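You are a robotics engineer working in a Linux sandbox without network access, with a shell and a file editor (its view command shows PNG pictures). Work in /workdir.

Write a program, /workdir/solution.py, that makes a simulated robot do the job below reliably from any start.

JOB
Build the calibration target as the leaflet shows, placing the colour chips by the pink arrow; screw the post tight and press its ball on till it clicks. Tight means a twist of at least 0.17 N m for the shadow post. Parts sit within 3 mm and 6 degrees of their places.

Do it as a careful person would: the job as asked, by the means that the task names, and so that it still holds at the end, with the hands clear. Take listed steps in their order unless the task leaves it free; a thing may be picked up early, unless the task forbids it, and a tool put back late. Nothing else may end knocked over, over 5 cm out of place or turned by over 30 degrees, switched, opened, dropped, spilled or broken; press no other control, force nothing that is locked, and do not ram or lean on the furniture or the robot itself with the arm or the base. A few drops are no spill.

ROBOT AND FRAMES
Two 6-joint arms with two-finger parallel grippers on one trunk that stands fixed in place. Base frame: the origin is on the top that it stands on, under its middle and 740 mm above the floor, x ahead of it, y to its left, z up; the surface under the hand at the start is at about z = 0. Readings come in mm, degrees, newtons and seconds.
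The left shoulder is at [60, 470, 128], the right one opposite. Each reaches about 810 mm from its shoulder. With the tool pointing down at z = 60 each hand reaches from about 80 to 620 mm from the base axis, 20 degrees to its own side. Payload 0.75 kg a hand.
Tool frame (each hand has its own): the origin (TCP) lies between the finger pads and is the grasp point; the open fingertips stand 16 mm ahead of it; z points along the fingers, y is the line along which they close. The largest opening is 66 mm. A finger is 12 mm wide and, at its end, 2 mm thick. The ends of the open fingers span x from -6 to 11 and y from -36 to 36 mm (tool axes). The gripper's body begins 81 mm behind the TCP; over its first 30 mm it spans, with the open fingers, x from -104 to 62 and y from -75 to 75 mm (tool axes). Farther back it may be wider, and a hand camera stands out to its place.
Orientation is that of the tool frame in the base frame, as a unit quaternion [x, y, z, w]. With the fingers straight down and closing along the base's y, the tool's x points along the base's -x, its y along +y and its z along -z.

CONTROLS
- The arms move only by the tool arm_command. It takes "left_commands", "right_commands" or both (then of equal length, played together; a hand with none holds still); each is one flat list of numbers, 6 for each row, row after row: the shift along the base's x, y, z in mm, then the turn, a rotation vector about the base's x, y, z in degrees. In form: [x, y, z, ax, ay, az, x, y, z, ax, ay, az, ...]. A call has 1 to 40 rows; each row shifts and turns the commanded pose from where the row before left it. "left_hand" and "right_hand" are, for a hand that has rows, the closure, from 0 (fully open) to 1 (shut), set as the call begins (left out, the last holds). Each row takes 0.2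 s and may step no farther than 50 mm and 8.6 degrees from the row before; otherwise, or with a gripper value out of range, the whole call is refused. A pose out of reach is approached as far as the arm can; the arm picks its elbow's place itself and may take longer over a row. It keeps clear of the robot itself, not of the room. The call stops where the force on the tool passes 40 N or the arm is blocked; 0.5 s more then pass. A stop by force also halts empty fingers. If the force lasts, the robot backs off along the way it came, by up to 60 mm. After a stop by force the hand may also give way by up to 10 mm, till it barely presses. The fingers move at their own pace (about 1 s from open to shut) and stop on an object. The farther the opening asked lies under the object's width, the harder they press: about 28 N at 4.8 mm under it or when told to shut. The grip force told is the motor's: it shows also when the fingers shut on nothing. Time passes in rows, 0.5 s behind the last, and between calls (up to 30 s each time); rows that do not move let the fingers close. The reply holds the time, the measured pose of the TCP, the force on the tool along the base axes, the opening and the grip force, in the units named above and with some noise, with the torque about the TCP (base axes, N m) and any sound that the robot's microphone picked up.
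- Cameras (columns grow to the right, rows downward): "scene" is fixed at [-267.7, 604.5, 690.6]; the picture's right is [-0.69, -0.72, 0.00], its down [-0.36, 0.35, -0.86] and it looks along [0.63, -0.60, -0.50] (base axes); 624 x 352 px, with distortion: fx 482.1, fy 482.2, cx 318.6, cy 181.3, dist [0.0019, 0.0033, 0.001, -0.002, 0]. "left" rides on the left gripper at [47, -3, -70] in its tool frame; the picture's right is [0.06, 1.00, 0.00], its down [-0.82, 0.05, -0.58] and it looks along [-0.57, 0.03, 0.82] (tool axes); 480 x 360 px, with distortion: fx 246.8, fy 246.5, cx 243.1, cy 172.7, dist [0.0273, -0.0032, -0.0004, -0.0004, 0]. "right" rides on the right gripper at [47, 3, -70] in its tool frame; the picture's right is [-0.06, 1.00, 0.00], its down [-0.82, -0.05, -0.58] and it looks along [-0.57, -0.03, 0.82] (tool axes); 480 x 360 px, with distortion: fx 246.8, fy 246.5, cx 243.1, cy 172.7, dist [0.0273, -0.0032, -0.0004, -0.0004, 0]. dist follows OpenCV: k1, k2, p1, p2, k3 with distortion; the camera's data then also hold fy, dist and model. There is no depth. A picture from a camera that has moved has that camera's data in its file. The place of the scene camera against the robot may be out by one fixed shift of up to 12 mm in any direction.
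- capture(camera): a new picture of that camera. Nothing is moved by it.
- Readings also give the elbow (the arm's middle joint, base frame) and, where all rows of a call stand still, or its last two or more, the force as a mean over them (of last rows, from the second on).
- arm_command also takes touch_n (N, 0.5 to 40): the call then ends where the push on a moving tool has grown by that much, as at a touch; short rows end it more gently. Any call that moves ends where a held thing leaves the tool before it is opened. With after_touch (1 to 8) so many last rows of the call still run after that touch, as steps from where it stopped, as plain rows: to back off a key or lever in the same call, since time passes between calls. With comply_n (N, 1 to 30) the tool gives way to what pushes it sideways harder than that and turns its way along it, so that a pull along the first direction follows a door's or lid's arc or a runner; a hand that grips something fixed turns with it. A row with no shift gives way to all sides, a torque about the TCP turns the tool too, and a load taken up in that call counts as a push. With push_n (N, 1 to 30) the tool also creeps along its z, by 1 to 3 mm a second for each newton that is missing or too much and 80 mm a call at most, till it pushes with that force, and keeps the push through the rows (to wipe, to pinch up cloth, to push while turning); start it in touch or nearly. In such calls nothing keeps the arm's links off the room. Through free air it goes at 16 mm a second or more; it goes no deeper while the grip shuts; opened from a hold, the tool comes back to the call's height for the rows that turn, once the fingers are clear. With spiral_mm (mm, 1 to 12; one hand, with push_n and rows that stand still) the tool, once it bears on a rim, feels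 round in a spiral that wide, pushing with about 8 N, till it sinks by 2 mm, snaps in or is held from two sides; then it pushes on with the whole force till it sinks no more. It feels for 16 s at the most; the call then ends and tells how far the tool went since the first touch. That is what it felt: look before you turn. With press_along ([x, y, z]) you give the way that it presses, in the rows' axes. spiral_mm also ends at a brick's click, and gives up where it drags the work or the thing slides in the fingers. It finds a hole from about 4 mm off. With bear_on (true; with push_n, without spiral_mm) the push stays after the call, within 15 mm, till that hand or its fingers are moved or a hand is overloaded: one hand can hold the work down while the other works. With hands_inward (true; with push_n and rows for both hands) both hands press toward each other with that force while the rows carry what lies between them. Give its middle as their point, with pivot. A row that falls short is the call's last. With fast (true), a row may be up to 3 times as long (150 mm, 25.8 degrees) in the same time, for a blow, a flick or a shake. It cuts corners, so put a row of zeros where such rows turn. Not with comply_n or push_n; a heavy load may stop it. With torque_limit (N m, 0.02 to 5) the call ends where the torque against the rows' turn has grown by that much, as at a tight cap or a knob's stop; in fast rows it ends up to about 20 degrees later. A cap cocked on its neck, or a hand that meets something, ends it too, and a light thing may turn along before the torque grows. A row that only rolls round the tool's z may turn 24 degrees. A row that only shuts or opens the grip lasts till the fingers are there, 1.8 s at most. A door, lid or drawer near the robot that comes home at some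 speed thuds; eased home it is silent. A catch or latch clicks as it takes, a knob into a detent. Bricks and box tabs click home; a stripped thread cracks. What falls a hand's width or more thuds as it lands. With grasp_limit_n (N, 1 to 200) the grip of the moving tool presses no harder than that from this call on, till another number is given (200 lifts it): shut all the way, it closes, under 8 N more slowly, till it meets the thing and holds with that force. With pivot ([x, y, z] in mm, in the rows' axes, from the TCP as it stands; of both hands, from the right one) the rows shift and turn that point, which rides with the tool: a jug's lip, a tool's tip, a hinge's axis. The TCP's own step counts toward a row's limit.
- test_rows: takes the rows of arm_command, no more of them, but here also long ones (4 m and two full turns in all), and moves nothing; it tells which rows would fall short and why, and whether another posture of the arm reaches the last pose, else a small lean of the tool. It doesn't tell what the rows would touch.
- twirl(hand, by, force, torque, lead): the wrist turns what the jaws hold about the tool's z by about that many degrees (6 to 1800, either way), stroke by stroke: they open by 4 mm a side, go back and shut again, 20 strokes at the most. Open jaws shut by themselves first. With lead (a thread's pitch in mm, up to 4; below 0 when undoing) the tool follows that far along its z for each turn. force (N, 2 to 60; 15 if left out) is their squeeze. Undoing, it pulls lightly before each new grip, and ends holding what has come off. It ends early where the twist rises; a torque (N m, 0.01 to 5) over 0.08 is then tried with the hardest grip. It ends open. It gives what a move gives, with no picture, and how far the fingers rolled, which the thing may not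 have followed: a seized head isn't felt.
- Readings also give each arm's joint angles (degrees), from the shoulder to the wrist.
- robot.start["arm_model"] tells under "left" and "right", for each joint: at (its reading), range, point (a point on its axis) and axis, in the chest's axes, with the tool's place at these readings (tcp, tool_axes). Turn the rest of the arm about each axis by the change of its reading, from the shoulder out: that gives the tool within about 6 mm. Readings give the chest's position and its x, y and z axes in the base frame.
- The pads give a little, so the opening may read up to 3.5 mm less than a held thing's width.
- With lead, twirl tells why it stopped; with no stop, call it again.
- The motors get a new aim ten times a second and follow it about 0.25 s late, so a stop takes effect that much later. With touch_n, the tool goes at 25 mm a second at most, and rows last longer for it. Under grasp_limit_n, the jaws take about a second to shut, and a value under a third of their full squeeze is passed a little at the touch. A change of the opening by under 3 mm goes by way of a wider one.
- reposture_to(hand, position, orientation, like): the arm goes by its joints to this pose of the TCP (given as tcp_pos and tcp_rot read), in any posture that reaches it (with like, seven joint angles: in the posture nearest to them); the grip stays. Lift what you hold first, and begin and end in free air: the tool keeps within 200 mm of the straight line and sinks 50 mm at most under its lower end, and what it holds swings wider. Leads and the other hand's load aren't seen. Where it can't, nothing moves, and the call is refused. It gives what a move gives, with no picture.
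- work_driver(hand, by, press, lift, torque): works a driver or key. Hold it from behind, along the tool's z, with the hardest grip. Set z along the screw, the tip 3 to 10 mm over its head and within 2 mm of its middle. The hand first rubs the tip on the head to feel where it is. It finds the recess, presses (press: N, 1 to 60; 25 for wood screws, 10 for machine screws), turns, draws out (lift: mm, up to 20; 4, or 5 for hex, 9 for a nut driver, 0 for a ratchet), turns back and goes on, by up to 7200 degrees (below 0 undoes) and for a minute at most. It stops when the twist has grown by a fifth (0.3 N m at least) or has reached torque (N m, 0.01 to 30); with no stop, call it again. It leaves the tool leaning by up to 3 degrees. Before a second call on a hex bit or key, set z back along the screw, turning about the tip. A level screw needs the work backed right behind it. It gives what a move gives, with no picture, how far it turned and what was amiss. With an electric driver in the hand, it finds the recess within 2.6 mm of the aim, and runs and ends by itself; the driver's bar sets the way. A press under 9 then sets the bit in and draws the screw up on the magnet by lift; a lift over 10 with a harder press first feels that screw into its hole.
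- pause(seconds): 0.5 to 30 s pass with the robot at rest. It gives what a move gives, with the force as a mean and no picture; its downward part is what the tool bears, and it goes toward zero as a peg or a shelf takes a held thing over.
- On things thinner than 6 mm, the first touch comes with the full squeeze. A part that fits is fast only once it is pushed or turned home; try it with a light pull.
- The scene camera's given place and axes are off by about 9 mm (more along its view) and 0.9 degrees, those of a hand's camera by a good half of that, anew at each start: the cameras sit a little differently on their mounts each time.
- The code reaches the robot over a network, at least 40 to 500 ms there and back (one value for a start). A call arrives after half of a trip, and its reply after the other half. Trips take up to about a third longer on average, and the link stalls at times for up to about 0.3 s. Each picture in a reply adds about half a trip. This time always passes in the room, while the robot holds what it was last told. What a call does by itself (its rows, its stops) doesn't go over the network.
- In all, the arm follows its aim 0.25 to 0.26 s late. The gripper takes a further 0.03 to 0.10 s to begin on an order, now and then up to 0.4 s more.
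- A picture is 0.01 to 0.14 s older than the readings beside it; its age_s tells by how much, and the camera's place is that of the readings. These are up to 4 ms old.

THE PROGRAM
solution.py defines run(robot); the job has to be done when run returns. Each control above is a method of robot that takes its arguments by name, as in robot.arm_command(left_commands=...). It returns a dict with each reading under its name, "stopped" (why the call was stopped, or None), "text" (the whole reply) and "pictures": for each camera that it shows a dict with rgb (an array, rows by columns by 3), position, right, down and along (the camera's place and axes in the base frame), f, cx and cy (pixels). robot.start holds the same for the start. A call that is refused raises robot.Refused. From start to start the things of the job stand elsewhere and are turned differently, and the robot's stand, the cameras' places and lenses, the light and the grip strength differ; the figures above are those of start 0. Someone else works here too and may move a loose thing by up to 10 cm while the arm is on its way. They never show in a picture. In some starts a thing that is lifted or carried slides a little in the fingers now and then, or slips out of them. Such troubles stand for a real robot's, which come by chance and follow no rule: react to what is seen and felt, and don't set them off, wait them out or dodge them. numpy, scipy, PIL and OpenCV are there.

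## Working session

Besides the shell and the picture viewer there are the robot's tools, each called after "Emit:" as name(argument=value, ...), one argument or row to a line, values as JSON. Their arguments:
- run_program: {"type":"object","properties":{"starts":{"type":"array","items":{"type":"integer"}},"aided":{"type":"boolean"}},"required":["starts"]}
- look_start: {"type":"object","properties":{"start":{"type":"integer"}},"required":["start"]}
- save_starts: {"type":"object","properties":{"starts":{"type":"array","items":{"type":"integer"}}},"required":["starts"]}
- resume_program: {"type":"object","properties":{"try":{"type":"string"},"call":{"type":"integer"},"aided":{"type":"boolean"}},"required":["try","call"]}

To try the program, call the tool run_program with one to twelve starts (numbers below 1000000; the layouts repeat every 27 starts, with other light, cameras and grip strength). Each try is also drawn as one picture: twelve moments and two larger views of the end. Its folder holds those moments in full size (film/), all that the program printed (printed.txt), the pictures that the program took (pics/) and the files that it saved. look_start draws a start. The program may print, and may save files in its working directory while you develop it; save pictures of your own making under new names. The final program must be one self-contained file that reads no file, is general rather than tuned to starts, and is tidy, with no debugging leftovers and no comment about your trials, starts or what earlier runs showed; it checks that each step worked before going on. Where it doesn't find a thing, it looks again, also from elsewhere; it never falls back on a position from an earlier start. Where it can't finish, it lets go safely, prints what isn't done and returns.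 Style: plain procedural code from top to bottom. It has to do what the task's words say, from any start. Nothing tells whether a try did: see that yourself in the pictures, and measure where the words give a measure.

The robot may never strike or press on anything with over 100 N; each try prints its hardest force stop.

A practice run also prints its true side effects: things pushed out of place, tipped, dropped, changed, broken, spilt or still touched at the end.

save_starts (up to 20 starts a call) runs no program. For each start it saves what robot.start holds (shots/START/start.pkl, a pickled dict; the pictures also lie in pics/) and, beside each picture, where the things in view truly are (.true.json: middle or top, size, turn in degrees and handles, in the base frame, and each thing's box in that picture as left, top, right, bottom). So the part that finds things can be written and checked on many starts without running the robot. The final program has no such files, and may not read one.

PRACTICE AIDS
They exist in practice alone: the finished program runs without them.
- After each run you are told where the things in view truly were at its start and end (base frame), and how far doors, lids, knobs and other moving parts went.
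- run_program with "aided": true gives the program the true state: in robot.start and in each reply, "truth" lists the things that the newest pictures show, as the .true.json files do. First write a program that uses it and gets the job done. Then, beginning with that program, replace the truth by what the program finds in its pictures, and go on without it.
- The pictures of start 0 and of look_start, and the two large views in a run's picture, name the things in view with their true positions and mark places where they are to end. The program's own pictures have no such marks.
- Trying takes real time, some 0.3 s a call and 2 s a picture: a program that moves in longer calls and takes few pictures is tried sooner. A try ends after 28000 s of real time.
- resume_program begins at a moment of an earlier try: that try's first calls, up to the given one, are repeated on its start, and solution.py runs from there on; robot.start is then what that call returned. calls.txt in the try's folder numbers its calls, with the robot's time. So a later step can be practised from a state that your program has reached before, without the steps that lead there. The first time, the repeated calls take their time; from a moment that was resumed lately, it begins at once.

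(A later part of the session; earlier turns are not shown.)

```bash
cd /workdir; cat src/10_core.py src/85_run.py
```

```text
"""Builds the calibration target: three rings, six colour chips, the shadow post and its ball.

Lengths are in mm, angles in degrees and poses are 4 x 4 matrices. The right hand does the work
and is guided by its own camera, which is first calibrated on its fingers and on the plate.
The dict w holds all that is known about the robot and the table.
"""
import cv2
import numpy as np
from numpy.linalg import inv, norm
from scipy.ndimage import map_coordinates
from scipy.optimize import least_squares
from scipy.spatial.transform import Rotation

JOINTS = [0, 1, 3, 4, 5, 6]
DEAD_BAND = np.array([0.25, 0.53, 0.38, 0.10, 0.10, 0.22])
MAX_GAP = 66.0
UP = np.array([0.0, 0.0, 1.0])


class Mishap(Exception):
    """An attempt at a step went wrong."""


# ---------------------------------------------------------------- geometry

def pose(rotation=None, position=(0, 0, 0)):
    result = np.eye(4)
    if rotation is not None:
        result[:3, :3] = rotation
    result[:3, 3] = position
    return result


def turn(vector):
    return Rotation.from_rotvec(vector, degrees=True).as_matrix()


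def turn_vector(rotation):
    return Rotation.from_matrix(rotation).as_rotvec(degrees=True)


def yawed(angle, position=(0, 0, 0)):
    return pose(turn([0, 0, angle]), position)


def shift(x, y, z):
    return pose(None, (x, y, z))


def from_six(six):
    return pose(turn(six[3:]), six[:3])


def to_six(transform):
    return np.r_[transform[:3, 3], turn_vector(transform[:3, :3])]


def nudged(place, six):
    """The pose shifted along, and turned about, the axes of the frame that it is given in."""
    return pose(turn(six[3:]) @ place[:3, :3], place[:3, 3] + six[:3])


def difference(place, reference):
    return np.r_[place[:3, 3] - reference[:3, 3], turn_vector(place[:3, :3] @ reference[:3, :3].T)]


def apply(transform, points):
    return np.asarray(points, float) @ transform[:3, :3].T + transform[:3, 3]


def unit(vectors):
    return vectors / np.maximum(norm(vectors, axis=-1, keepdims=True), 1e-9)


def angle_between(a, b):
    return np.degrees(np.arccos(np.clip(unit(np.asarray(a, float)) @ unit(np.asarray(b, float)), -1, 1)))


def tilt_of(transform):
    return angle_between(transform[:3, 2], [0, 0, 1])


def hand_down(yaw, pitch=0.0, roll=0.0):
    """Tool axes with the fingers down; the camera looks toward yaw, and pitch raises its gaze."""
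    return turn([0, 0, yaw]) @ turn([0, -pitch, 0]) @ turn([roll, 0, 0]) @ np.diag([-1.0, 1.0, -1.0])


def grid(*axes):
    return np.stack(np.meshgrid(*axes, indexing="ij"), -1).astype(float)


def circle(count):
    angles = np.arange(count) * 2 * np.pi / count
    return np.c_[np.cos(angles), np.sin(angles), np.zeros(count)]


# ---------------------------------------------------------------- kinematics

def read_arm(start, side):
    model = start["arm_model"][side]
    chest = pose(Rotation.from_matrix(np.transpose(start["chest axes"])).as_matrix(), start["chest position"])
    tool = pose(Rotation.from_matrix(np.transpose(model["tool_axes"])).as_matrix(), model["tcp"])
    return {"at": np.array(model["at"])[JOINTS], "range": np.array(model["range"])[JOINTS],
            "points": apply(chest, model["point"])[JOINTS],
            "axes": unit(np.array(model["axis"])[JOINTS] @ chest[:3, :3].T), "tool": chest @ tool}


def chain(arm, joints):
    """Tool poses and their Jacobians for rows of joint angles."""
    frames = np.tile(np.eye(4), (len(joints), 1, 1))
    axes, points = [], []
    for j, (axis, point) in enumerate(zip(arm["axes"], arm["points"])):
        axes.append(frames[:, :3, :3] @ axis)
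        points.append(frames[:, :3, :3] @ point + frames[:, :3, 3])
        step = np.tile(np.eye(4), (len(joints), 1, 1))
        step[:, :3, :3] = turn(np.outer(joints[:, j] - arm["at"][j], axis))
        step[:, :3, 3] = point - step[:, :3, :3] @ point
        frames = frames @ step
    frames = frames @ arm["tool"]
    axes, points = np.stack(axes, 1), np.stack(points, 1)
    sweeps = np.radians(np.cross(axes, frames[:, None, :3, 3] - points))
    return frames, np.concatenate([sweeps, axes], 2).transpose(0, 2, 1)


def forward(arm, joints):
    frames = chain(arm, np.atleast_2d(joints))[0]
    return frames if np.ndim(joints) == 2 else frames[0]


def inverse(arm, targets, seeds):
    """Joint angles for a stack of tool poses, and whether each is reached."""
    joints = np.array(np.broadcast_to(seeds, (len(targets), 6)), float)
    for _ in range(25):
        frames, jacobian = chain(arm, joints)
        error = np.c_[targets[:, :3, 3] - frames[:, :3, 3],
                      turn_vector(targets[:, :3, :3] @ frames[:, :3, :3].transpose(0, 2, 1))]
        if np.abs(error).max() < 0.002:
            break
        across = jacobian.transpose(0, 2, 1)
        step = np.linalg.solve(across @ jacobian + 0.002 * np.eye(6), across @ error[..., None])[..., 0]
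        joints += step * np.minimum(1, 25 / np.maximum(np.abs(step).max(1, keepdims=True), 1e-9))
    return joints, np.abs(error).max(1) < 0.05


def true_tool(w, joints=None):
    """Where the tool really is at these joint readings."""
    return w["level"] @ forward(w["arm"], (w["joints"] if joints is None else joints) + w["offsets"])


def reach(w, targets):
    """Joint readings for a stack of true tool poses, and each one's room to the joint limits."""
    targets = inv(w["level"]) @ targets
    outward = targets[:, :2, 3] - 200 * targets[:, :2, 2] - w["arm"]["points"][0, :2]
    bearing = np.degrees(np.arctan2(outward[:, 1], outward[:, 0]))
    heading = np.degrees(np.arctan2(-targets[:, 0, 1], targets[:, 1, 1]))
    seeds = np.tile([0.0, 10, 85, 0, 80, 0], (len(targets), 1))
    seeds[:, 0], seeds[:, 5] = bearing, bearing - heading
    joints, reached = inverse(w["arm"], targets, seeds)
    joints = (joints - w["offsets"] + 180) % 360 - 180
    limits = w["arm"]["range"].copy()
    limits[2, 0], limits[3], limits[4, 0] = 37, (-80, 80), 12
    room = np.minimum(joints - limits[:, 0], limits[:, 1] - joints).min(1)
    return joints, np.where(reached, room, -99.0)


# ---------------------------------------------------------------- motion

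def read_pose(reply, side):
    return pose(Rotation.from_quat(reply[side + "_tcp_rot"]).as_matrix(), reply[side + "_tcp_pos"])


def take_reading(w, reply):
    seed = np.array(reply["right_joint angles"])[JOINTS]
    w["joints"] = inverse(w["arm"], read_pose(reply, "right")[None], seed)[0][0]
    w["gap"] = reply["right_finger_gap"]
    w["reply"] = reply
    w["heard"] += str(reply.get("heard", ""))
    return reply


def rows_between(poses):
    rows = []
    for a, b in zip(poses[:-1], poses[1:]):
        row = difference(b, a)
        count = int(max(norm(row[:3]) / 49, norm(row[3:]) / 8.5)) + 1
        rows += [row / count] * count
    return rows


def send(w, rows, gap=None, **options):
    if gap is not None:
        options["right_hand"] = float(np.clip(1 - gap / MAX_GAP, 0, 1))
    for first in range(0, len(rows), 40):
        reply = take_reading(w, w["robot"].arm_command(right_commands=np.ravel(rows[first:first + 40]).tolist(), **options))
        if reply["stopped"] or "out of reach" in reply["text"]:
            w["aim"] = w["joints"]
            break
    return reply


def set_aim(w):
    """Gives the arm its aim outright, so that the steps that follow start from a known pose."""
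    aim = forward(w["arm"], w["aim"])
    take_reading(w, w["robot"].reposture_to(hand="right", position=aim[:3, 3].tolist(), like=w["reply"]["right_joint angles"],
                                            orientation=Rotation.from_matrix(aim[:3, :3]).as_quat().tolist()))


def follow(w, path, gap=None, trust=1.0, **options):
    """Runs through rows of joint angles, aiming past each by the joints' sag and dead band.

    Trust is the share of the final miss that is taken for lasting sag, not for chance or contact.
    """
    before, sag = w["joints"], w["sag"]
    aims, expected, slack = [w["aim"]], before, w["aim"] - before - sag
    for joints in path:
        moving = np.abs(joints - expected) > 0.05
        slack = np.where(moving, np.sign(joints - expected) * DEAD_BAND, slack)
        if len(aims) == 1:
            aims.append(before + slack + sag)
        expected = np.where(moving, joints, expected)
        aims.append(expected + slack + sag)
    w["aim"] = aims[-1]
    reply = send(w, rows_between(forward(w["arm"], np.array(aims))), gap, **options)
    if w["aim"] is aims[-1]:
        lead = aims[-1] - w["joints"] - sag
        driven = np.abs(np.diff(np.vstack([before, path]), axis=0)).sum(0) > 0.3
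        w["sag"] = sag + trust * (lead - np.where(driven, slack, np.clip(lead, -DEAD_BAND, DEAD_BAND)))
    return reply


def nearby_joints(w, tools):
    joints, reached = inverse(w["arm"], inv(w["level"]) @ np.array(tools), w["joints"] + w["offsets"])
    if not reached.all():
        raise Mishap("a move is out of the arm's reach")
    return joints - w["offsets"]


def glide(w, target, step=15.0, **options):
    """Moves the tool along a straight line to a true pose."""
    here = true_tool(w)
    way = difference(target, here)
    count = int(max(norm(way[:3]) / step, norm(way[3:]) / 6)) + 1
    return follow(w, nearby_joints(w, [nudged(here, way * (i + 1) / count) for i in range(count)]), **options)


def arrive(w, target, way, point, within):
    """Comes to a pose along a way, with the play of every joint taken up.

    The run is repeated until a point of the tool frame ends near enough to its line.
    """
    start, goal = nearby_joints(w, [shift(*(-12 * way)) @ target, target])
    run, sag = np.where(goal < start, -1, 1) * np.maximum(np.abs(goal - start), 0.5), w["sag"]
    for attempt in range(7):
        reply = follow(w, [goal - run * left for left in (1, 1, 0.7, 0.4, 0.15, 0)], trust=0.6 if attempt else 0.9)
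        miss = apply(true_tool(w), point) - apply(target, point)
        note("arrive", attempt=attempt, miss=miss, along=miss @ way)
        if attempt and norm(miss) > 7:
            w["sag"] = sag
            raise Mishap("something is in the hand's way")
        if reply["stopped"] or (norm(np.cross(miss, way)) < within * (1 + attempt / 8) and norm(miss) < 4):
            break


def sweep(w, start, goal, step=42.0):
    """Joint angles from one posture to another, with the tool never dipping below its ends."""
    coarse = true_tool(w, np.linspace(start, goal, 21))
    length = norm(np.diff(coarse[:, :3, 3], axis=0), axis=1).max() * 20
    swing = norm(turn_vector(coarse[1:, :3, :3] @ coarse[:-1, :3, :3].transpose(0, 2, 1)), axis=1).max() * 20
    path = np.linspace(start, goal, int(max(length / step, swing / 7.8)) + 2)[1:]
    frames = true_tool(w, path)
    frames[:, 2, 3] = np.maximum(frames[:, 2, 3], coarse[[0, -1], 2, 3].min())
    lifted, reached = inverse(w["arm"], inv(w["level"]) @ frames, path + w["offsets"])
    return list(np.where((reached & (lifted[:, 2] > 33))[:, None], lifted - w["offsets"], path))


def raised(w, joints, height):
    """The posture with the tool that high, drawn in toward the shoulder if its reach needs that."""
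    frame = true_tool(w, joints)
    if frame[2, 3] >= height:
        return joints
    inward = np.r_[unit(w["arm"]["points"][0, :2] - frame[:2, 3]), 0]
    options = [shift(*(inward * d + UP * (height - frame[2, 3]))) @ frame for d in (0, 10, 20, 35, 55, 80, -15, -30)]
    found, room = reach(w, np.array(options))
    found[:, 5] = joints[5] + (found[:, 5] - joints[5] + 180) % 360 - 180
    return found[np.argmax(room > 0)] if (room > 0).any() else joints


def route(w, target, height, step=42.0):
    """Joint angles that lead up to a height, across, and down to a true pose."""
    goal, room = reach(w, target[None])
    if room[0] < 0:
        raise Mishap("a place is out of the arm's reach")
    stops = [w["joints"], raised(w, w["joints"], height), raised(w, goal[0], height), goal[0]]
    legs = [sweep(w, a, b, step) for a, b in zip(stops[:-1], stops[1:]) if np.abs(a - b).max() > 0.01]
    return np.array([joints for leg in legs for joints in leg + leg[-1:]][:-1] or [goal[0]])


def set_gap(w, gap, **options):
    return send(w, [np.zeros(6)], gap, **options)


def roll_to(w, angle, **options):
    """Turns the wrist alone."""
    path = np.linspace(w["joints"], np.r_[w["joints"][:5], angle], int(abs(angle - w["joints"][5]) / 8) + 2)
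    return follow(w, path[1:], trust=0, **options)


def back_away(w, height=130):
    """Lifts the hand clear; an empty one first lets go of whatever it may have closed on."""
    if w["held"] is None:
        set_gap(w, w["gap"] + 16)
    follow(w, sweep(w, w["joints"], raised(w, w["joints"], height), 20))


def park_left_arm(w):
    """Takes the left hand out to its own side, clear of the right arm."""
    arm = read_arm(w["robot"].start, "left")
    for _ in range(3):
        joints = np.array(w["reply"]["left_joint angles"])[JOINTS]
        if abs(joints[0]) < 15:
            return
        rows = rows_between(forward(arm, np.linspace(joints, [0, -5, 80, 0, 105, 0], 20)))
        take_reading(w, w["robot"].arm_command(left_commands=np.ravel(rows[:40]).tolist()))
    raise Mishap("the left arm does not get out of the way")


# ---------------------------------------------------------------- the job

def prepare(w):
    """Looks the table over, calibrates the hand's camera and finds the board and the parts."""
    park_left_arm(w)
    set_aim(w)
    views = survey(w)
    w["finger_mount"] = w["mount"] = mount_from_fingers(w, views)
    if not find_plate(w, [locate_view(w, view) for view in views]):
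        raise Mishap("the plate was not found")
    views = [locate_view(w, view) for view in views + calibrate(w)]
    find_board(w, views)
    take_stock(w, views)
    note("stock", parts=w["parts"], plate=w["plate"], board=w["board"])
    return True


def fit_part(w, name):
    """One attempt at a step of the leaflet; says whether the step is done."""
    if name not in w["placed"]:
        bring(w, name)
        if name not in w["placed"]:
            return False
    if name == "post" and not w["tight"]:
        confirm(w, name, THREAD_START)
        tighten_post(w)
    confirm(w, name)
    return True


def inspect(w):
    """Looks the finished target over, and takes any part that has left its place off the list."""
    views = look_around(w, target_of(w, "post")[:3, 3], 220, 3)
    measure_plate(w, views[-1])
    for name in [*CHIP_POCKETS, "white ring", "post", "ball"]:
        if name in w["placed"] and not any(shows_in_place(w, name, view) for view in views):
            confirm(w, name)
    return True


def persist(w, step, *arguments, attempts=12):
    """Tries a step until it is done; says whether it is."""
    for _ in range(attempts):
        try:
            if step(w, *arguments):
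                return True
        except (Mishap, w["robot"].Refused) as mishap:
            print(f"Trying again: {mishap}")
            note("mishap", text=str(mishap))
            back_away(w)
    return False


def put_down_anywhere(w):
    """Lowers the held part straight onto what is below it and lets go."""
    hull = apply(true_tool(w) @ w["grip"], hull_of(w["held"]))
    glide(w, shift(0, 0, (surface(w, hull) - hull[:, 2]).max()) @ true_tool(w), 5, trust=0, touch_n=15)
    let_go(w, opening(w["held"], 12))


def run(robot):
    w = new_world(robot)
    done = persist(w, prepare, attempts=3)
    for _ in range(2):
        for name in ORDER:
            if done and name not in w["placed"]:
                done = persist(w, fit_part, name)
                note("checkpoint", name=name, w=w)
        if done:
            persist(w, inspect, attempts=3)
        if len(w["placed"]) == len(ORDER):
            break
    for way in (lay_down, put_down_anywhere):
        if w["held"]:
            persist(w, way, attempts=1)
    back_away(w, 200)
    undone = [f"the {name} is not fitted" for name in ORDER if name not in w["placed"]]
    undone += [] if w["tight"] else ["the post is not tight"]
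    print("Not done: " + ", ".join(undone) if undone else "The calibration target is built.")
```

```bash
cd /workdir; cat src/20_vision.py src/30_plate.py
```

```text
# ---------------------------------------------------------------- camera

FINGER_BACK = np.array([[8.45, 1.72, 16], [15.76, 17.22, -20]])
FINGER_FACE = np.array([[-1.12, -0.22, 16], [-21.4, 5.5, -40]])
FINGER_BLADE = np.array([[8.45, -0.3, 16], [8.45, 1.72, 16], [-1.12, -0.3, 16], [19.8, 25.8, -40], [19.8, 5.5, -40],
                         [-21.4, 5.5, -40], [-21.4, 25.8, -40], [-32, 8.5, -70], [-32, 38, -70], [22, 38, -55]])
FINGER_ROOT = np.array([[25, 13, -37], [25, 60, -37], [25, 60, -55], [25, 8, -55], [5, 8, -55], [5, 60, -55]])


def reported_camera(picture):
    axes = np.column_stack([picture["right"], picture["down"], picture["along"]])
    return pose(Rotation.from_matrix(axes).as_matrix(), picture["position"])


def project(view, points):
    """Pixels of points given in the base frame."""
    local = apply(inv(view["camera"]), points)
    depth = np.maximum(local[..., 2], 1.0)
    x, y = np.clip(local[..., 0] / depth, -2, 2), np.clip(local[..., 1] / depth, -2, 2)
    k1, k2, p1, p2, k3 = view["dist"]
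    r = x * x + y * y
    gain = 1 + r * (k1 + r * (k2 + r * k3))
    return np.stack([view["cx"] + view["f"] * (x * gain + 2 * p1 * x * y + p2 * (r + 2 * x * x)),
                     view["cy"] + view["fy"] * (y * gain + p1 * (r + 2 * y * y) + 2 * p2 * x * y)], -1)


def sight_lines(view, pixels):
    matrix = np.array([[view["f"], 0, view["cx"]], [0, view["fy"], view["cy"]], [0, 0, 1.0]])
    flat = cv2.undistortPoints(np.reshape(pixels, (-1, 1, 2)).astype(float), matrix, np.array(view["dist"], float))
    return unit(np.c_[flat[:, 0], np.ones(len(flat))]) @ view["camera"][:3, :3].T


def sample(image, pixels):
    flat = np.reshape(pixels, (-1, 2)).T[::-1]
    if image.ndim == 2:
        return map_coordinates(image, flat, order=1, mode="nearest").reshape(pixels.shape[:-1])
    return np.stack([sample(image[..., c], pixels) for c in range(image.shape[2])], -1)


def is_free(free, pixels):
    column, row = np.round(pixels[..., 0]).astype(int), np.round(pixels[..., 1]).astype(int)
    inside = (column >= 2) & (column < free.shape[1] - 2) & (row >= 2) & (row < free.shape[0] - 2)
    return inside & (free[np.where(inside, row, 0), np.where(inside, column, 0)] > 0)


def without(view, bodies, margin=2):
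    """The view with the outlines of some convex bodies marked as hidden."""
    free = view["free"].copy()
    for points in bodies:
        hull = cv2.convexHull(np.round(project(view, points)).astype(np.int32))
        cv2.fillConvexPoly(free, hull, 0)
        cv2.polylines(free, [hull], True, 0, 2 * margin + 1)
    return dict(view, free=free)


def on_both_fingers(points, gap):
    return [(points + [0, gap / 2, 0]) * [1, side, 1] for side in (1, -1)]


def locate_view(w, view):
    """Gives a view its camera pose and finger mask under the present calibration."""
    view["tool"] = true_tool(w, view["joints"])
    view["camera"] = view["tool"] @ w["mount"]
    view["free"] = np.ones(view["grey"].shape, np.uint8)
    fingers = on_both_fingers(FINGER_BLADE, view["gap"]) + on_both_fingers(FINGER_ROOT, view["gap"])
    view["free"] = without(view, [apply(view["tool"], points) for points in fingers])["free"]
    return view


def edge_field(colour):
    """The edges of a picture as complex numbers: their strength, and twice their direction."""
    logs = np.log(colour + 25)
    field = ((cv2.Sobel(logs, -1, 1, 0) + 1j * cv2.Sobel(logs, -1, 0, 1)) ** 2).mean(2)
    field /= np.abs(field) + 0.04
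    return cv2.GaussianBlur(field.real, (0, 0), 0.8) + 1j * cv2.GaussianBlur(field.imag, (0, 0), 0.8)


def look(w):
    picture = w["robot"].capture(camera="right")["pictures"]["right"]
    tool = reported_camera(picture) @ inv(w["nominal_mount"])
    w["joints"] = inverse(w["arm"], tool[None], w["joints"])[0][0]
    colour = cv2.GaussianBlur(np.asarray(picture["rgb"], np.float32), (0, 0), 0.7)
    view = {key: picture[key] for key in ("f", "fy", "cx", "cy", "dist")}
    view.update(colour=colour, grey=cv2.cvtColor(colour, cv2.COLOR_RGB2GRAY), edges=edge_field(colour),
                joints=w["joints"], gap=w["gap"])
    return locate_view(w, view)


def laid_on(view, image, points):
    """The picture laid onto a grid of points, and which of them it shows."""
    pixels = project(view, points).astype(np.float32)
    flat = cv2.remap(image, pixels[..., 0], pixels[..., 1], cv2.INTER_LINEAR, borderMode=cv2.BORDER_REPLICATE)
    return flat, is_free(view["free"], pixels)


def mosaic(views, images, points):
    """The mean of one image per view over a grid of points, with near and steep views counting most."""
    total, weight = 0.0, 1e-12
    for view, image in zip(views, images):
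        flat, shown = laid_on(view, np.float32(image), points)
        sight = view["camera"][:3, 3] - points
        trust = shown * (sight[..., 2] / (sight ** 2).sum(-1)) ** 3
        total, weight = total + flat * trust, weight + trust
    return np.float32(total / weight)


# ---------------------------------------------------------------- fitting outlines to pictures
#
# An outline function takes the eye's place in a thing's own frame and gives rows of
# (point, direction along the edge, direction across it, sign). With sign 1 the picture gets
# brighter across the edge; with sign 0 any change of colour counts.

def edge_rows(points, along, across, sign):
    points = np.asarray(points, float)
    return np.c_[points, np.broadcast_to(along, points.shape), np.broadcast_to(across, points.shape),
                 np.full(len(points), float(sign))]


def measure_edges(view, place, outline, span):
    """Seeks each edge point across its edge: points, pixels found, normals and contrasts."""
    rows = outline(apply(inv(place), view["camera"][:3, 3]))
    pixels = project(view, apply(place, rows[:, :3]))
    free = is_free(view["free"], pixels)
    rows, pixels = rows[free], pixels[free]
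    along = unit(project(view, apply(place, rows[:, :3] + 0.1 * rows[:, 3:6])) - pixels)
    across = project(view, apply(place, rows[:, :3] + 0.1 * rows[:, 6:9])) - pixels
    normals = np.c_[-along[:, 1], along[:, 0]]
    normals *= np.where((normals * across).sum(1) < 0, -1, 1)[:, None]
    steps = np.arange(-span - 1.5, span + 1.6, 0.5)
    line = pixels[:, None] + steps[:, None] * normals[:, None]
    profile = sum(sample(view["colour"], line + side * along[:, None]) for side in (-1, 0, 1)) / 3
    change = profile[:, 4:] - profile[:, :-4]
    slope = np.where(rows[:, 9:] > 0, change.mean(2), norm(change, axis=2) / np.sqrt(3))
    steps = steps[2:-2]
    peak = (slope[:, 1:-1] >= slope[:, :-2]) & (slope[:, 1:-1] > slope[:, 2:]) & is_free(view["free"], line[:, 3:-3])
    merit = np.where(peak, slope[:, 1:-1], 0) * np.exp(-(steps[1:-1] / span) ** 2)
    best, index = merit.argmax(1) + 1, np.arange(len(rows))
    before, top, after = (slope[index, best + k] for k in (-1, 0, 1))
    offset = steps[best] + 0.25 * np.clip((before - after) / np.minimum(before - 2 * top + after, -1e-6), -1, 1)
    contrast = np.where(merit.max(1) > 0, top, 0) / (profile.mean((1, 2)) + 25)
    return rows[:, :3], pixels + offset[:, None] * normals, normals, contrast


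def fit_outline(views, guess, outline, spread, spans=(5, 3, 2), start=None):
    """Fits a thing's pose to its edges in several views, held near the guess by spread.

    Spread is the expected error along and about the views' axes. Gives the pose, the share of
    its visible edge points that lie on an edge of the picture, and the number of those points.
    """
    six = np.zeros(6) if start is None else difference(start, guess)
    prior = 1 / np.asarray(spread, float) ** 2
    share, count = 0.0, 0
    for span in spans:
        found = [measure_edges(view, nudged(guess, six), outline, span) for view in views]
        contrast = np.concatenate([edges[3] for edges in found])
        if len(contrast) < 6:
            return guess, 0.0, 0

        def misses(values):
            place = nudged(guess, values)
            return np.concatenate([((project(view, apply(place, points)) - pixels) * normals).sum(1)
                                   for view, (points, pixels, normals, _) in zip(views, found)])

        miss = misses(six)
        jacobian = np.column_stack([(misses(six + 0.01 * axis) - miss) / 0.01 for axis in np.eye(6)])
        trust, step, left = np.clip((contrast - 0.02) / 0.06, 0, 1), np.zeros(6), miss
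        for width in (span, span / 2, span / 3, span / 4):
            weight = trust / (1 + (left / width) ** 2) ** 2 / (0.45 * span) ** 2
            step = -np.linalg.solve(jacobian.T @ (jacobian * weight[:, None]) + np.diag(prior),
                                    jacobian.T @ (weight * miss) + prior * six)
            left = miss + jacobian @ step
        six = six + step
        good = trust * np.exp(-(left / 1.0) ** 2)
        share, count = good.mean(), good.sum()
    return nudged(guess, six), share, count


def match_outline(views, outline, axes, points):
    """How well the outline, turned by axes, lies on edges at each of some points near each other."""
    total, weight = 0.0, 12.0
    for view in views:
        place = pose(axes, points.mean(0))
        rows = outline(apply(inv(place), view["camera"][:3, 3]))
        along = project(view, apply(place, rows[:, :3] + 0.1 * rows[:, 3:6])) - project(view, apply(place, rows[:, :3]))
        pixels = project(view, points[:, None] + rows[:, :3] @ axes.T)
        free = is_free(view["free"], pixels)
        at = np.where(free[..., None], np.round(pixels), 0).astype(int)
        total -= (free * view["edges"][at[..., 1], at[..., 0]] * (unit(along) @ [1, -1j]) ** 2).real.sum(1)
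        weight += free.sum(1)
    return total / weight


def best_views(views, point, count=3):
    """The views that show the surroundings of a point best."""
    rated = []
    for view in views:
        sight = view["camera"][:3, 3] - point
        shown = is_free(view["free"], project(view, point + 18 * circle(6))).mean()
        if shown > 0.4 and sight @ view["camera"][:3, 2] < 0:
            rated.append((shown * sight[2] / (sight @ sight), view))
    rated.sort(key=lambda entry: -entry[0])
    return [view for rating, view in rated[:count] if rating > 0.4 * rated[0][0]]


# ---------------------------------------------------------------- the plate and the calibration
#
# The plate's frame has its origin at the foot of the stud and its x toward the pink arrow.

TABLE_AREA = (40, 560, -590, 200)
BOARD_TOP = 10.0
BOARD_HALF = (150.0, 280.0)
BOARD_PIN = (-97.0, -148.0, 0.0)
PLATE_THICKNESS = 16.0
PLATE_APOTHEM = 79.2
FRAME_HEIGHT = 5.0
STUD_HEIGHT = 24.0
POCKET_RADIUS = 60.0


def table_grid(cell, z, border=0):
    x0, x1, y0, y1 = TABLE_AREA
    return grid(np.arange(x0 - border, x1 + border, cell), np.arange(y0 - border, y1 + border, cell), [z])[:, :, 0]


def pocket(index):
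    return yawed(30 + 60 * index) @ shift(POCKET_RADIUS, 0, 0)


POCKET_SIDES = [pocket(index) @ yawed(90 * side) for index in range(6) for side in range(4)]


def plate_outline(eye):
    rows = []
    for side in POCKET_SIDES:
        out, along, middle = side[:3, 0], side[:3, 1], side[:3, 3]
        for half, facing, length in ((14.6, 1, 11), (11.15, -1, 7)):
            z = 0.0 if ((eye - middle) @ out - half) * facing > 0 else FRAME_HEIGHT
            points = middle + out * half + np.outer(np.linspace(-length, length, 6), along) + [0, 0, z]
            rows.append(edge_rows(points, along, out * facing, 1))
    for side in POCKET_SIDES[::4]:
        out, along = side[:3, 0], side[:3, 1]
        rows.append(edge_rows(out * PLATE_APOTHEM + np.outer([-38, -32, -26, -20, 20, 26, 32, 38], along), along, -out, 1))
    return np.vstack(rows)


def finger_outline(gap):
    rows = []
    for (a, b), outward in ((FINGER_BACK, [1, 1, 0]), (FINGER_FACE, [0, -1, 0])):
        for side, points in zip((1, -1), on_both_fingers(np.linspace(a, b, 18)[2:-2], gap)):
            rows.append(edge_rows(points, unit(points[1] - points[0]), np.multiply(outward, [1, side, 1]), 1))
    return np.vstack(rows)


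def mount_from_fingers(w, views):
    """The camera's pose in the tool frame, from the fingers that stand still in all the views."""
    colour = np.median([view["colour"] for view in views], axis=0).astype(np.float32)
    view = dict(views[0], colour=colour, camera=w["nominal_mount"], free=np.ones(colour.shape[:2], np.uint8))
    rows = finger_outline(views[0]["gap"])
    shifts = np.mgrid[-18:19:1.5, -10:11:1.5, -18:19:1.5].reshape(3, -1).T
    brightness = np.log(colour.mean(2) + 5)
    inner, outer = (sample(brightness, project(view, shifts[:, None] + rows[::2, :3] + side * rows[::2, 6:9]))
                    for side in (-1, 1))
    start = shift(*shifts[np.minimum(outer - inner, 0.8).sum(1).argmax()])
    about_lens = shift(*w["nominal_mount"][:3, 3])
    centred = rows - np.r_[about_lens[:3, 3], np.zeros(7)]
    place, share, _ = fit_outline([view], about_lens, lambda eye: centred, [8, 8, 8, 0.6, 0.6, 0.6],
                                  (6, 4, 3, 2, 2), start @ about_lens)
    return about_lens @ inv(place) @ w["nominal_mount"] if share > 0.5 else w["nominal_mount"]


def plate_candidates(view):
    """Likely places of the plate in one view, by the pattern of its six dark frames."""
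    cell = 2.0
    points = table_grid(cell, BOARD_TOP + PLATE_THICKNESS + 3, 100)
    flat, seen = laid_on(view, np.log(view["grey"] + 8), points)
    dark = np.clip(cv2.GaussianBlur(flat, (0, 0), 4) - cv2.GaussianBlur(flat, (0, 0), 1), -0.3, 0.3) * seen
    options = []
    for angle in range(0, 60, 5):
        pattern = np.zeros((101, 101), np.float32)
        for index in range(6):
            corners = apply(yawed(angle) @ pocket(index), [[13, 13, 0], [-13, 13, 0], [-13, -13, 0], [13, -13, 0]])
            cv2.polylines(pattern, [np.round((corners[:, 1::-1] / cell + 50) * 16).astype(np.int32)], True, 1, 2, shift=4)
        pattern = cv2.GaussianBlur(pattern, (0, 0), 1) - cv2.GaussianBlur(pattern, (0, 0), 4)
        score = cv2.filter2D(dark.astype(np.float32), -1, pattern)
        at = np.unravel_index(score.argmax(), score.shape)
        options.append((score[at], yawed(angle, [*points[at][:2], BOARD_TOP + PLATE_THICKNESS])))
    return [place for _, place in sorted(options, key=lambda option: -option[0])[:2]]


def plate_in_view(view, guess=None):
    """The plate's pose as this view sees it (up to its six-fold symmetry) and the fit's support."""
    best = (None, 0.0)
    for start in ([] if guess is None else [guess]) + [None]:
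        for place in [start] if start is not None else plate_candidates(view):
            place, share, count = fit_outline([view], place, plate_outline, [15, 15, 20, 5, 5, 5], (6, 4, 3, 2, 2))
            if share > 0.6 and count > max(best[1], 90):
                best = (place, count)
        if best[0] is not None:
            break
    return best


def nearest_sixth(place, reference):
    angle = to_six(inv(place) @ reference)[5]
    return place @ yawed(60 * np.round(angle / 60))


def turn_to_arrow(views, place):
    """The plate's pose with its x toward the pink arrow, or None if no arrow shows."""
    pinkness = np.zeros(6)
    for view in views:
        for k in range(6):
            pixels = project(view, apply(place @ yawed(60 * k), [[x, y, 1] for x in (68, 71, 74) for y in (-2, 0, 2)]))
            if is_free(view["free"], pixels).all():
                red, green, blue = np.median(sample(view["colour"], pixels), axis=0)
                pinkness[k] += (red - green) / (red + 10) > 0.25 and blue > 0.95 * green
    return place @ yawed(60 * pinkness.argmax()) if pinkness.max() > 0 else None


def aimed_at(w, point, distance, yaw, pitch=0.0, roll=0.0, off_axis=22.0):
    """The tool pose whose camera sees the point from that far, that far off the tool's z."""
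    axes = hand_down(yaw, pitch, roll)
    line = axes @ [-np.sin(np.radians(off_axis)), 0, np.cos(np.radians(off_axis))]
    return pose(axes, np.asarray(point) - line * distance - axes @ w["mount"][:3, 3])


def solve_calibration(w, sightings):
    """Finds the joints' offsets and the camera's mount from sightings (joints, plate in camera)."""
    joints = np.array([q for q, _ in sightings])
    seen = np.array([plate for _, plate in sightings])
    mount = w["finger_mount"]
    first = forward(w["arm"], joints[0] + w["offsets"]) @ mount @ seen[0]
    spread = np.r_[1, 0.6, 0.6, 3, 3, 3, 0.4, 0.3, 0.6, 0.3, 0.3, 0.5, np.full(6, 100)]

    def misses(values):
        places = inv(first @ from_six(values[12:])) @ forward(w["arm"], joints + values[:6]) @ from_six(values[6:12]) @ mount @ seen
        return np.r_[places[:, :3, 3].ravel() / 0.25, turn_vector(places[:, :3, :3]).ravel() / 0.12, values / spread]

    values = least_squares(misses, np.r_[w["offsets"], np.zeros(12)], loss="soft_l1").x
    w["offsets"], w["mount"], w["level"] = values[:6], from_six(values[6:12]) @ mount, np.eye(4)
    plate = first @ from_six(values[12:])
    if tilt_of(plate) < 2:
        heading = np.degrees(np.arctan2(plate[1, 0], plate[0, 0]))
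        height = PLATE_THICKNESS + (BOARD_TOP if plate[2, 3] > PLATE_THICKNESS + BOARD_TOP / 2 else 0)
        w["level"] = yawed(heading, [plate[0, 3], plate[1, 3], height]) @ inv(plate)
    else:
        w["level"] = shift(0, 0, -apply(plate, 88 * circle(6) - PLATE_THICKNESS * UP)[:, 2].min())
    w["plate"] = w["level"] @ plate


def calibrate(w):
    """Calibrates the arm and its camera on the plate, seen from many sides; gives those views."""
    middle = w["plate"][:3, 3]
    outward = middle[:2] - w["arm"]["points"][0, :2]
    bearing = np.degrees(np.arctan2(outward[1], outward[0]))
    sightings, views = [], []
    for yaw, pitch, roll, distance in ((-100, 0, 0, 215), (-100, -12, 15, 250), (-40, 20, 0, 215), (0, -12, 0, 250),
                                       (0, 0, -18, 220), (40, 18, 12, 230), (100, 0, 0, 215), (130, -14, 0, 230)):
        target = aimed_at(w, middle, distance, bearing + yaw, pitch, roll)
        if reach(w, target[None])[1][0] < 3 or target[0, 3] > 470:
            continue
        follow(w, sweep(w, w["joints"], reach(w, target[None])[0][0]), MAX_GAP)
        view = look(w)
        place, _ = plate_in_view(view, w["plate"])
        if place is not None:
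            place = nearest_sixth(place, w["plate"])
            if len(sightings) > 2 and norm(place[:3, 3] - w["plate"][:3, 3]) > 15:
                sightings, views = [], []
            sightings.append((view["joints"], inv(view["camera"]) @ place))
            views.append(view)
            solve_calibration(w, sightings)
            middle = w["plate"][:3, 3]
    plate = turn_to_arrow([locate_view(w, view) for view in views], w["plate"]) if len(sightings) >= 4 else None
    if plate is None:
        raise Mishap("the plate and its arrow did not show clearly")
    w["plate"] = plate
    pixels = [project(view, apply(plate, 32 * circle(12))) for view in views]
    w["white"] = np.median(np.vstack([sample(view["colour"], at[is_free(view["free"], at)])
                                      for view, at in zip(views, pixels)]), axis=0)
    return views


def survey(w):
    """Views that between them show the whole work area twice."""
    views = []
    for x, y, yaw, pitch in ((250, -400, 0, -25), (200, -280, 30, -25), (175, -50, 0, -18), (340, -200, 20, -10),
                             (300, -65, 120, -10), (440, -170, 170, -12), (440, -450, 90, -25), (300, -510, 90, -12)):
        follow(w, route(w, pose(hand_down(yaw, pitch), (x, y, 235)), 180))
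        views.append(look(w))
    return views


def find_plate(w, views):
    place, _ = max((plate_in_view(view) for view in views), key=lambda found: found[1])
    if place is not None:
        w["plate"] = place
    return place is not None


def new_world(robot):
    start = robot.start
    mount = inv(read_pose(start, "right")) @ reported_camera(start["pictures"]["right"])
    w = {"robot": robot, "arm": read_arm(start, "right"), "offsets": np.zeros(6), "level": np.eye(4),
         "sag": np.zeros(6), "nominal_mount": mount, "mount": mount, "parts": {}, "placed": [], "held": None,
         "false_spots": [], "tried": [], "heard": "", "tight": False}
    take_reading(w, start)
    w["aim"] = w["joints"]
    return w
```

```bash
cd /workdir; cat src/40_parts.py src/50_search.py
```

```text
# ---------------------------------------------------------------- the parts and their shapes
#
# A part's frame has its origin at the part's middle and its z up as the part is fitted.

RINGS = {"black ring": (13.9, 4.3), "grey ring": (21.4, 14.35), "white ring": (29.0, 21.8)}
CHIP_POCKETS = {"yellow chip": 4, "orange chip": 0, "red chip": 2, "purple chip": 5, "blue chip": 3, "green chip": 1}
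HUES = {"red chip": 2, "orange chip": 22, "yellow chip": 47, "green chip": 124, "blue chip": 223,
        "purple chip": 272, "ball": 44}
ORDER = [*RINGS, *CHIP_POCKETS, "post", "ball"]
CHIP_SECTIONS = [(10.0, -8.5), (11.0, -6.5), (11.0, 6.5), (10.0, 8.5)]
POST_SECTIONS = [(12.0, -31.5, -17.5), (5.5, -17.5, 24.5), (3.0, 24.5, 31.5)]
BALL_RADIUS = 11.0
HALF_HEIGHT = {"ring": 6.5, "chip": 8.5, "post": 31.5, "ball": 9.0}


def kind_of(name):
    return name.split()[-1]


def width_of(name):
    return 2 * (RINGS[name][0] if name in RINGS else POST_SECTIONS[0][0] if name == "post" else 11.0)


def rim_edges(radius, z, count, eye=None):
    """Points of a circle about z; given the eye, only of the half that faces it."""
    out = circle(count)
    rows = edge_rows(out * radius + UP * z, np.cross(UP, out), out, 0)
    return rows if eye is None else rows[(unit(eye - rows[:, :3]) * out).sum(1) > 0.25]


def flank_edges(radius, bottom, top, count, eye, sign=0):
    bearing, spread = np.arctan2(eye[1], eye[0]), np.arccos(min(radius / norm(eye[:2]), 1))
    rows = []
    for angle in (bearing - spread, bearing + spread):
        out = np.array([np.cos(angle), np.sin(angle), 0])
        rows.append(edge_rows(out * radius + np.outer(np.linspace(bottom, top, count + 2)[1:-1], UP), UP, out, sign))
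    return np.vstack(rows)


def ring_outline(eye, outer, inner):
    near = np.copysign(HALF_HEIGHT["ring"], eye[2])
    rows = [rim_edges(outer, near, 32), rim_edges(inner, near, 12 if inner < 10 else 24), rim_edges(outer, -near, 16, eye)]
    if norm(eye[:2]) > 0.5 * abs(eye[2]):
        rows.append(flank_edges(outer, -near, near, 2, eye))
    return np.vstack(rows)


def post_outline(eye):
    (knob, foot, shoulder), (shaft, _, neck), (peg, _, top) = POST_SECTIONS
    rows = np.vstack([rim_edges(knob, shoulder, 24), rim_edges(knob, foot, 20), rim_edges(shaft, neck, 10),
                      rim_edges(peg, neck, 8, eye), rim_edges(peg - 0.8, top, 6),
                      flank_edges(shaft, shoulder + 2, neck, 12, eye, 1), flank_edges(peg, neck + 2, top - 1, 2, eye)])
    toward = unit(eye - rows[:, None, :3]) * np.array([1.5, 4, 8, 13, 20, 30, 42, 56])[:, None]
    return rows[part_distance("post", np.eye(4), rows[:, None, :3] + toward).min(1) > -0.2]


def ball_outline(eye):
    toward = unit(eye)
    across = unit(np.cross(toward, np.eye(3)[np.abs(toward).argmin()]))
    out = circle(28) @ np.array([across, np.cross(toward, across), toward])
    lean = BALL_RADIUS / norm(eye)
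    return edge_rows(BALL_RADIUS * (out * np.sqrt(1 - lean ** 2) + toward * lean), np.cross(toward, out), out, 0)


def chip_edges():
    """Points along a chip's edges, with the edge's direction and the normals of its two faces."""
    normals = [-UP] + [unit(np.array([z1 - z0, 0, half0 - half1]))
                       for (half0, z0), (half1, z1) in zip(CHIP_SECTIONS[:-1], CHIP_SECTIONS[1:])] + [UP]
    rows = [[half, y, z, 0, 1, 0, *below, *above] for (half, z), below, above in zip(CHIP_SECTIONS, normals, normals[1:])
            for y in np.linspace(-7.5, 7.5, 6)]
    rows += [[11, 11, z, 0, 0, 1, 1, 0, 0, 0, 1, 0] for z in np.linspace(-4.5, 4.5, 4)]
    return np.vstack([np.reshape(rows, (-1, 4, 3)) @ turn([0, 0, 90 * side]).T for side in range(4)])


CHIP_EDGES = chip_edges()


def chip_outline(eye):
    facing = np.einsum("ij,ikj->ik", eye - CHIP_EDGES[:, 0], CHIP_EDGES[:, 2:]) > 0
    edges = CHIP_EDGES[facing.any(1)]
    return edge_rows(edges[:, 0], edges[:, 1], edges[:, 2] + edges[:, 3], 0)


def outline_of(name):
    if name in RINGS:
        return lambda eye: ring_outline(eye, *RINGS[name])
    return {"chip": chip_outline, "post": post_outline, "ball": ball_outline}[kind_of(name)]


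def hull_of(name):
    """Points that span a part."""
    if name in RINGS:
        sections = [(RINGS[name][0], z) for z in (-6.5, 6.5)]
    elif name == "post":
        sections = [(radius, z) for radius, bottom, top in POST_SECTIONS for z in (bottom, top)]
    elif name == "ball":
        sections = [(np.sqrt(BALL_RADIUS ** 2 - z ** 2), z) for z in (-9, -5, 0, 4, 8, 10.8)]
    else:
        return np.vstack([grid((-half, half), (-half, half), [z]).reshape(-1, 3) for half, z in CHIP_SECTIONS])
    return np.vstack([circle(16) * radius + UP * z for radius, z in sections])


# ---------------------------------------------------------------- what stands on the table

def find_board(w, views):
    """The blue-grey board as a pose and half sizes, with its x away from the robot."""
    points = table_grid(2.0, BOARD_TOP)
    blueness = mosaic(views, [np.log((view["colour"] + 5) / w["white"]) @ [-1, 0, 1] for view in views], points)
    mask = cv2.morphologyEx(np.uint8(cv2.GaussianBlur(blueness, (0, 0), 1) > 0.055), cv2.MORPH_OPEN, np.ones((17, 17)))
    contours = cv2.findContours(mask, cv2.RETR_EXTERNAL, cv2.CHAIN_APPROX_SIMPLE)[0]
    if not contours:
        raise Mishap("the kit's board was not found")
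    cells = max(contours, key=cv2.contourArea)[:, 0]
    middle, _, angle = cv2.minAreaRect(np.float32(points[cells[:, 1], cells[:, 0], :2]))
    rough = yawed((angle + 45) % 90 - 45, [*middle, BOARD_TOP])
    rows = []
    for side, (out, length) in enumerate([BOARD_HALF, BOARD_HALF[::-1]] * 2):
        axes = turn([0, 0, 90 * side])
        rows.append(edge_rows(grid([out], np.linspace(-length, length, 22)[1:-1], [0]).reshape(-1, 3) @ axes.T,
                              axes[:, 1], axes[:, 0], 0))
    w["board"] = fit_outline(views, rough, lambda eye: np.vstack(rows), [10, 10, 0.1, 0.01, 0.01, 2], (9, 6, 4, 3))[0]


def box_distance(local, half):
    beyond = np.abs(local) - half
    return norm(np.maximum(beyond, 0), axis=-1) + np.minimum(beyond.max(-1), 0)


def cylinder_distance(local, radius, bottom, top):
    flat = np.stack([norm(local[..., :2], axis=-1), local[..., 2] - (bottom + top) / 2], -1)
    return box_distance(flat, [radius, (top - bottom) / 2])


def beyond_plate(local):
    return (local @ (circle(6) @ turn([0, 0, 30])).T).max(-1) - PLATE_APOTHEM


def surface(w, points):
    """The height of the table, the board or the plate with its frames and rings at some points."""
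    on_board = box_distance(apply(inv(w["board"]), points)[..., :2], BOARD_HALF) < 0
    local = apply(inv(w["plate"]), points)
    in_frame = np.min([box_distance(apply(inv(pocket(index)), local)[..., :2], 15) for index in range(6)], axis=0) < 0
    on_rings = norm(local[..., :2], axis=-1) < max([RINGS[name][0] for name in w["placed"] if name in RINGS], default=0)
    on_plate = points[..., 2] - local[..., 2] + FRAME_HEIGHT * in_frame + 2 * HALF_HEIGHT["ring"] * on_rings
    return np.where(beyond_plate(local) < 0, on_plate, on_board * BOARD_TOP)


def room_distance(w, points):
    """Distance to the leaflet behind the board, the basket beside it and the robot's own stands."""
    local = apply(inv(w["board"]), points) - [0, 0, -BOARD_TOP]
    leaflet = (BOARD_HALF[0] + 18 - local[..., 0]) * 0.89 + local[..., 2] * 0.45
    basket = box_distance(local - [135, BOARD_HALF[1] + 240, 0], [150, 220, 76])
    laundry = box_distance(local - [135, BOARD_HALF[1] + 240, 0], [90, 165, 135])
    from_shoulder = points - w["arm"]["points"][0] * [1, 1, 0]
    return np.min([leaflet, basket, laundry, cylinder_distance(from_shoulder, 95, -20, 15),
                   cylinder_distance(from_shoulder, 85, 0, 220), cylinder_distance(points, 50, 0, 600)], axis=0)


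def part_distance(name, place, points):
    local = apply(inv(place), points)
    if name == "ball":
        return norm(local, axis=-1) - BALL_RADIUS
    if name == "post":
        return np.min([cylinder_distance(local, *section) for section in POST_SECTIONS], axis=0)
    return cylinder_distance(local, RINGS[name][0], -6.5, 6.5) if name in RINGS else box_distance(local, [11, 11, 8.5])


def ground_distance(w, points):
    """Distance from points to the table, the board or the plate."""
    local = apply(inv(w["plate"]), points)
    beyond = beyond_plate(local)
    frames = np.maximum(np.maximum(beyond + 3, 44 - norm(local[..., :2], axis=-1)), local[..., 2] - FRAME_HEIGHT)
    on_board = apply(inv(w["board"]), points)
    return np.min([points[..., 2], box_distance(on_board + 20 * UP, [*BOARD_HALF, 20]),
                   cylinder_distance(on_board - BOARD_PIN, 3.5, 0, 6), np.maximum(beyond, local[..., 2]), frames,
                   cylinder_distance(local, 4, 0, STUD_HEIGHT)], axis=0)


def clearance(w, points):
    """Distance from points to the nearest thing that is not in the hand."""
    return np.min([ground_distance(w, points), room_distance(w, points) - 3]
                  + [part_distance(name, place, points) - 1 for name, place in w["parts"].items()], axis=0)


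# ---------------------------------------------------------------- finding the parts

GLIMPSED = 0.35
SEEN = 0.45


def colour_mask(w, view, name):
    hue, saturation, value = cv2.split(cv2.cvtColor(np.float32(view["colour"] / w["white"]), cv2.COLOR_RGB2HSV))
    width = 9 if HUES[name] < 60 else 20
    return (np.abs((hue - HUES[name] + 180) % 360 - 180) < width) & (saturation > (0.45 if width < 10 else 0.3)) & (value > 0.08)


def orientations(name, tilts):
    """A spread of the ways a part can be turned, with its axis at each of the tilts."""
    if name == "ball":
        return [np.eye(3)]
    spins = range(0, 90, 15) if kind_of(name) == "chip" else [0]
    return [turn(tilt * about) @ turn([0, 0, spin]) for tilt in tilts
            for about in circle(int(min(tilt / 2.4, 20)) or 1) for spin in spins]


def resting_height(name, axes):
    return -(hull_of(name) @ axes[2]).min()


def peaks(score, points, count, apart=22):
    found = []
    for _ in range(count):
        best = np.unravel_index(score.argmax(), score.shape)
        found.append((score[best], points[best]))
        score = np.where(norm(points - points[best], axis=-1) < apart, -1, score)
    return found


def likely_spots(w, views, name, near=None, within=1e9):
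    """The places where a part most likely is, by its colour or else by its outline."""
    points = table_grid(2.0 if name in HUES else 3.0, BOARD_TOP)
    points[..., 2] = surface(w, points) + 8
    allowed = room_distance(w, points) > 3
    if near is not None:
        allowed &= norm(points[..., :2] - near[:2], axis=-1) < within
    for other, place in w["parts"].items():
        if other != name and name not in HUES and not (other in RINGS and other in w["placed"]):
            allowed &= norm(points[..., :2] - place[:2, 3], axis=-1) > width_of(other) / 2
    for spot in w["false_spots"]:
        allowed &= norm(points[..., :2] - spot[:2], axis=-1) > 12
    if name in HUES:
        share = mosaic(views, [colour_mask(w, view, name) for view in views], points)
        score = cv2.GaussianBlur(share, (0, 0), 3.5) - cv2.GaussianBlur(share, (0, 0), 14)
        return [spot for value, spot in peaks(score * allowed, points, 3) if value > 0.12]
    score = np.zeros(allowed.shape)
    for i, j in np.mgrid[:len(points):16, :points.shape[1]:16].reshape(2, -1).T:
        tile = np.s_[i:i + 16, j:j + 16]
        spots = points[tile].reshape(-1, 3)
        shown = best_views(views, spots.mean(0), 2) if allowed[tile].any() else []
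        uneven = np.ptp(surface(w, spots.mean(0) + 45 * circle(8))) > 5
        tilts = [0] + ([30] if uneven and name in RINGS else []) + ([83] if name == "post" and near is not None else [])
        for axes in orientations(name, tilts) if shown else []:
            raised_spots = spots + UP * (resting_height(name, axes) - 8)
            if name in RINGS and axes[2, 2] < 0.99:
                raised_spots[:, 2] = spots[:, 2].min() + 6
            match = match_outline(shown, outline_of(name), axes, raised_spots) - 0.03 * (axes[2, 2] < 0.99)
            score[tile] = np.maximum(score[tile], match.reshape(score[tile].shape))
    return [spot for value, spot in peaks(score * allowed, points, 5, 16) if value > 0.15]


def pose_at(w, views, name, spot, known=None):
    """The pose that fits a part best near a spot or a known pose, and how well it fits."""
    views = best_views(views, spot)
    if not views:
        return None, 0.0
    outline, starts = outline_of(name), []
    steps = np.arange(-7.5, 8, 2.5)
    floors = np.unique(np.round(surface(w, spot + np.vstack([12 * circle(6), [0, 0, 0]])) / 5) * 5)
    tilts = {"ring": (0, 14, 27, 40), "chip": (0, 17, 33, 57, 73, 90), "post": (0, 20, 70, 83), "ball": (0,)}[kind_of(name)]
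    for axes in orientations(name, tilts):
        heights = floors + resting_height(name, axes)
        if name == "ball":
            heights = np.r_[heights, heights + 2]
        points = grid(spot[0] + steps, spot[1] + steps, heights).reshape(-1, 3)
        match = match_outline(views, outline, axes, points)
        starts.append((match.max(), pose(axes, points[match.argmax()])))
    starts.sort(key=lambda start: -start[0])
    lying = {"chip": 90, "post": 83}.get(kind_of(name), 0)
    resting = [next(place for _, place in starts if abs(tilt_of(place) - tilt) < 1) for tilt in sorted({0, lying})]
    best = (None, 0.0)
    for index, start in enumerate(resting + [place for _, place in starts[:3]] + [known] * (known is not None)):
        loose = index >= len(resting)
        spread = [4, 4, 2, 10, 10, 10] if loose else [4, 4, 1.5, 0.3, 0.3, 10]
        place, share, count = fit_outline(views, start, outline, spread, (4, 3, 2, 2))
        share = share * count / (count + 4) - 0.06 * loose
        if share > best[1]:
            best = (place, share)
    return best


def is_gold(w, views, place):
    """Tells the gold ball from the yellow chip by its deeper colour."""
    values = []
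    for view in best_views(views, place[:3, 3]):
        colour = sample(view["colour"], project(view, place[:3, 3] + grid(*[(-5, 0, 5)] * 3).reshape(-1, 3))) / w["white"]
        values += list(1 - colour.min(1) / (colour.max(1) + 1e-6))
    return np.median(values) > 0.74


def turned_to_hole(views, place, known):
    """The ball's pose by its dark hole.

    Where no view shows the hole, the ball lies as it was known to, or else with the hole underneath.
    """
    axes = turn(np.vstack([tilt * circle(int(72 * np.sin(np.radians(tilt))) or 1) for tilt in range(40, 181, 5)]))
    points = place[:3, 3] + (np.vstack([1.3 * circle(4), 5 * circle(8)]) - 9.5 * UP) @ axes.transpose(0, 2, 1)
    total, weight = 0.0, 0.1
    for view in views:
        pixels = project(view, points)
        light = np.log(sample(view["colour"][..., 0], pixels) + 10)
        facing = -axes[:, :, 2] @ unit(view["camera"][:3, 3] - place[:3, 3])
        trust = np.maximum(facing - 0.25, 0) * is_free(view["free"], pixels).all(1)
        total, weight = total + trust * (np.sort(light[:, 4:])[:, :4].mean(1) - light[:, :4].mean(1)), weight + trust
    darkness = total / weight
    note("hole", darkness=darkness.max(), tilt=tilt_of(axes[darkness.argmax()]), hole=-axes[darkness.argmax()][:, 2], known=-known[:3, 2])
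    if darkness.max() > 0.2:
        return pose(axes[darkness.argmax()], place[:3, 3])
    cradled = 45 < tilt_of(known) < 120 and norm(place[:3, 3] - known[:3, 3]) < 5
    return pose(known[:3, :3] if cradled else None, place[:3, 3])


def find_part(w, views, name, near=None, within=1e9):
    """A part's pose as these views show it, or None, and how well it fits."""
    best = (None, 0.0)
    for spot in likely_spots(w, views, name, near, within):
        place, share = pose_at(w, views, name, spot)
        if place is not None and name in ("ball", "yellow chip") and is_gold(w, views, place) != (name == "ball"):
            share -= 0.15
        if share > best[1]:
            best = (place, share)
    return best


def take_stock(w, views):
    """Finds every part that is still loose, the ones that are easiest to tell first."""
    for name in sorted(set(ORDER) - set(w["placed"]), key=lambda name: (name not in HUES, name == "black ring", -width_of(name))):
        w["parts"].pop(name, None)
        place, share = find_part(w, views, name)
        if share > GLIMPSED:
            w["parts"][name] = place
```

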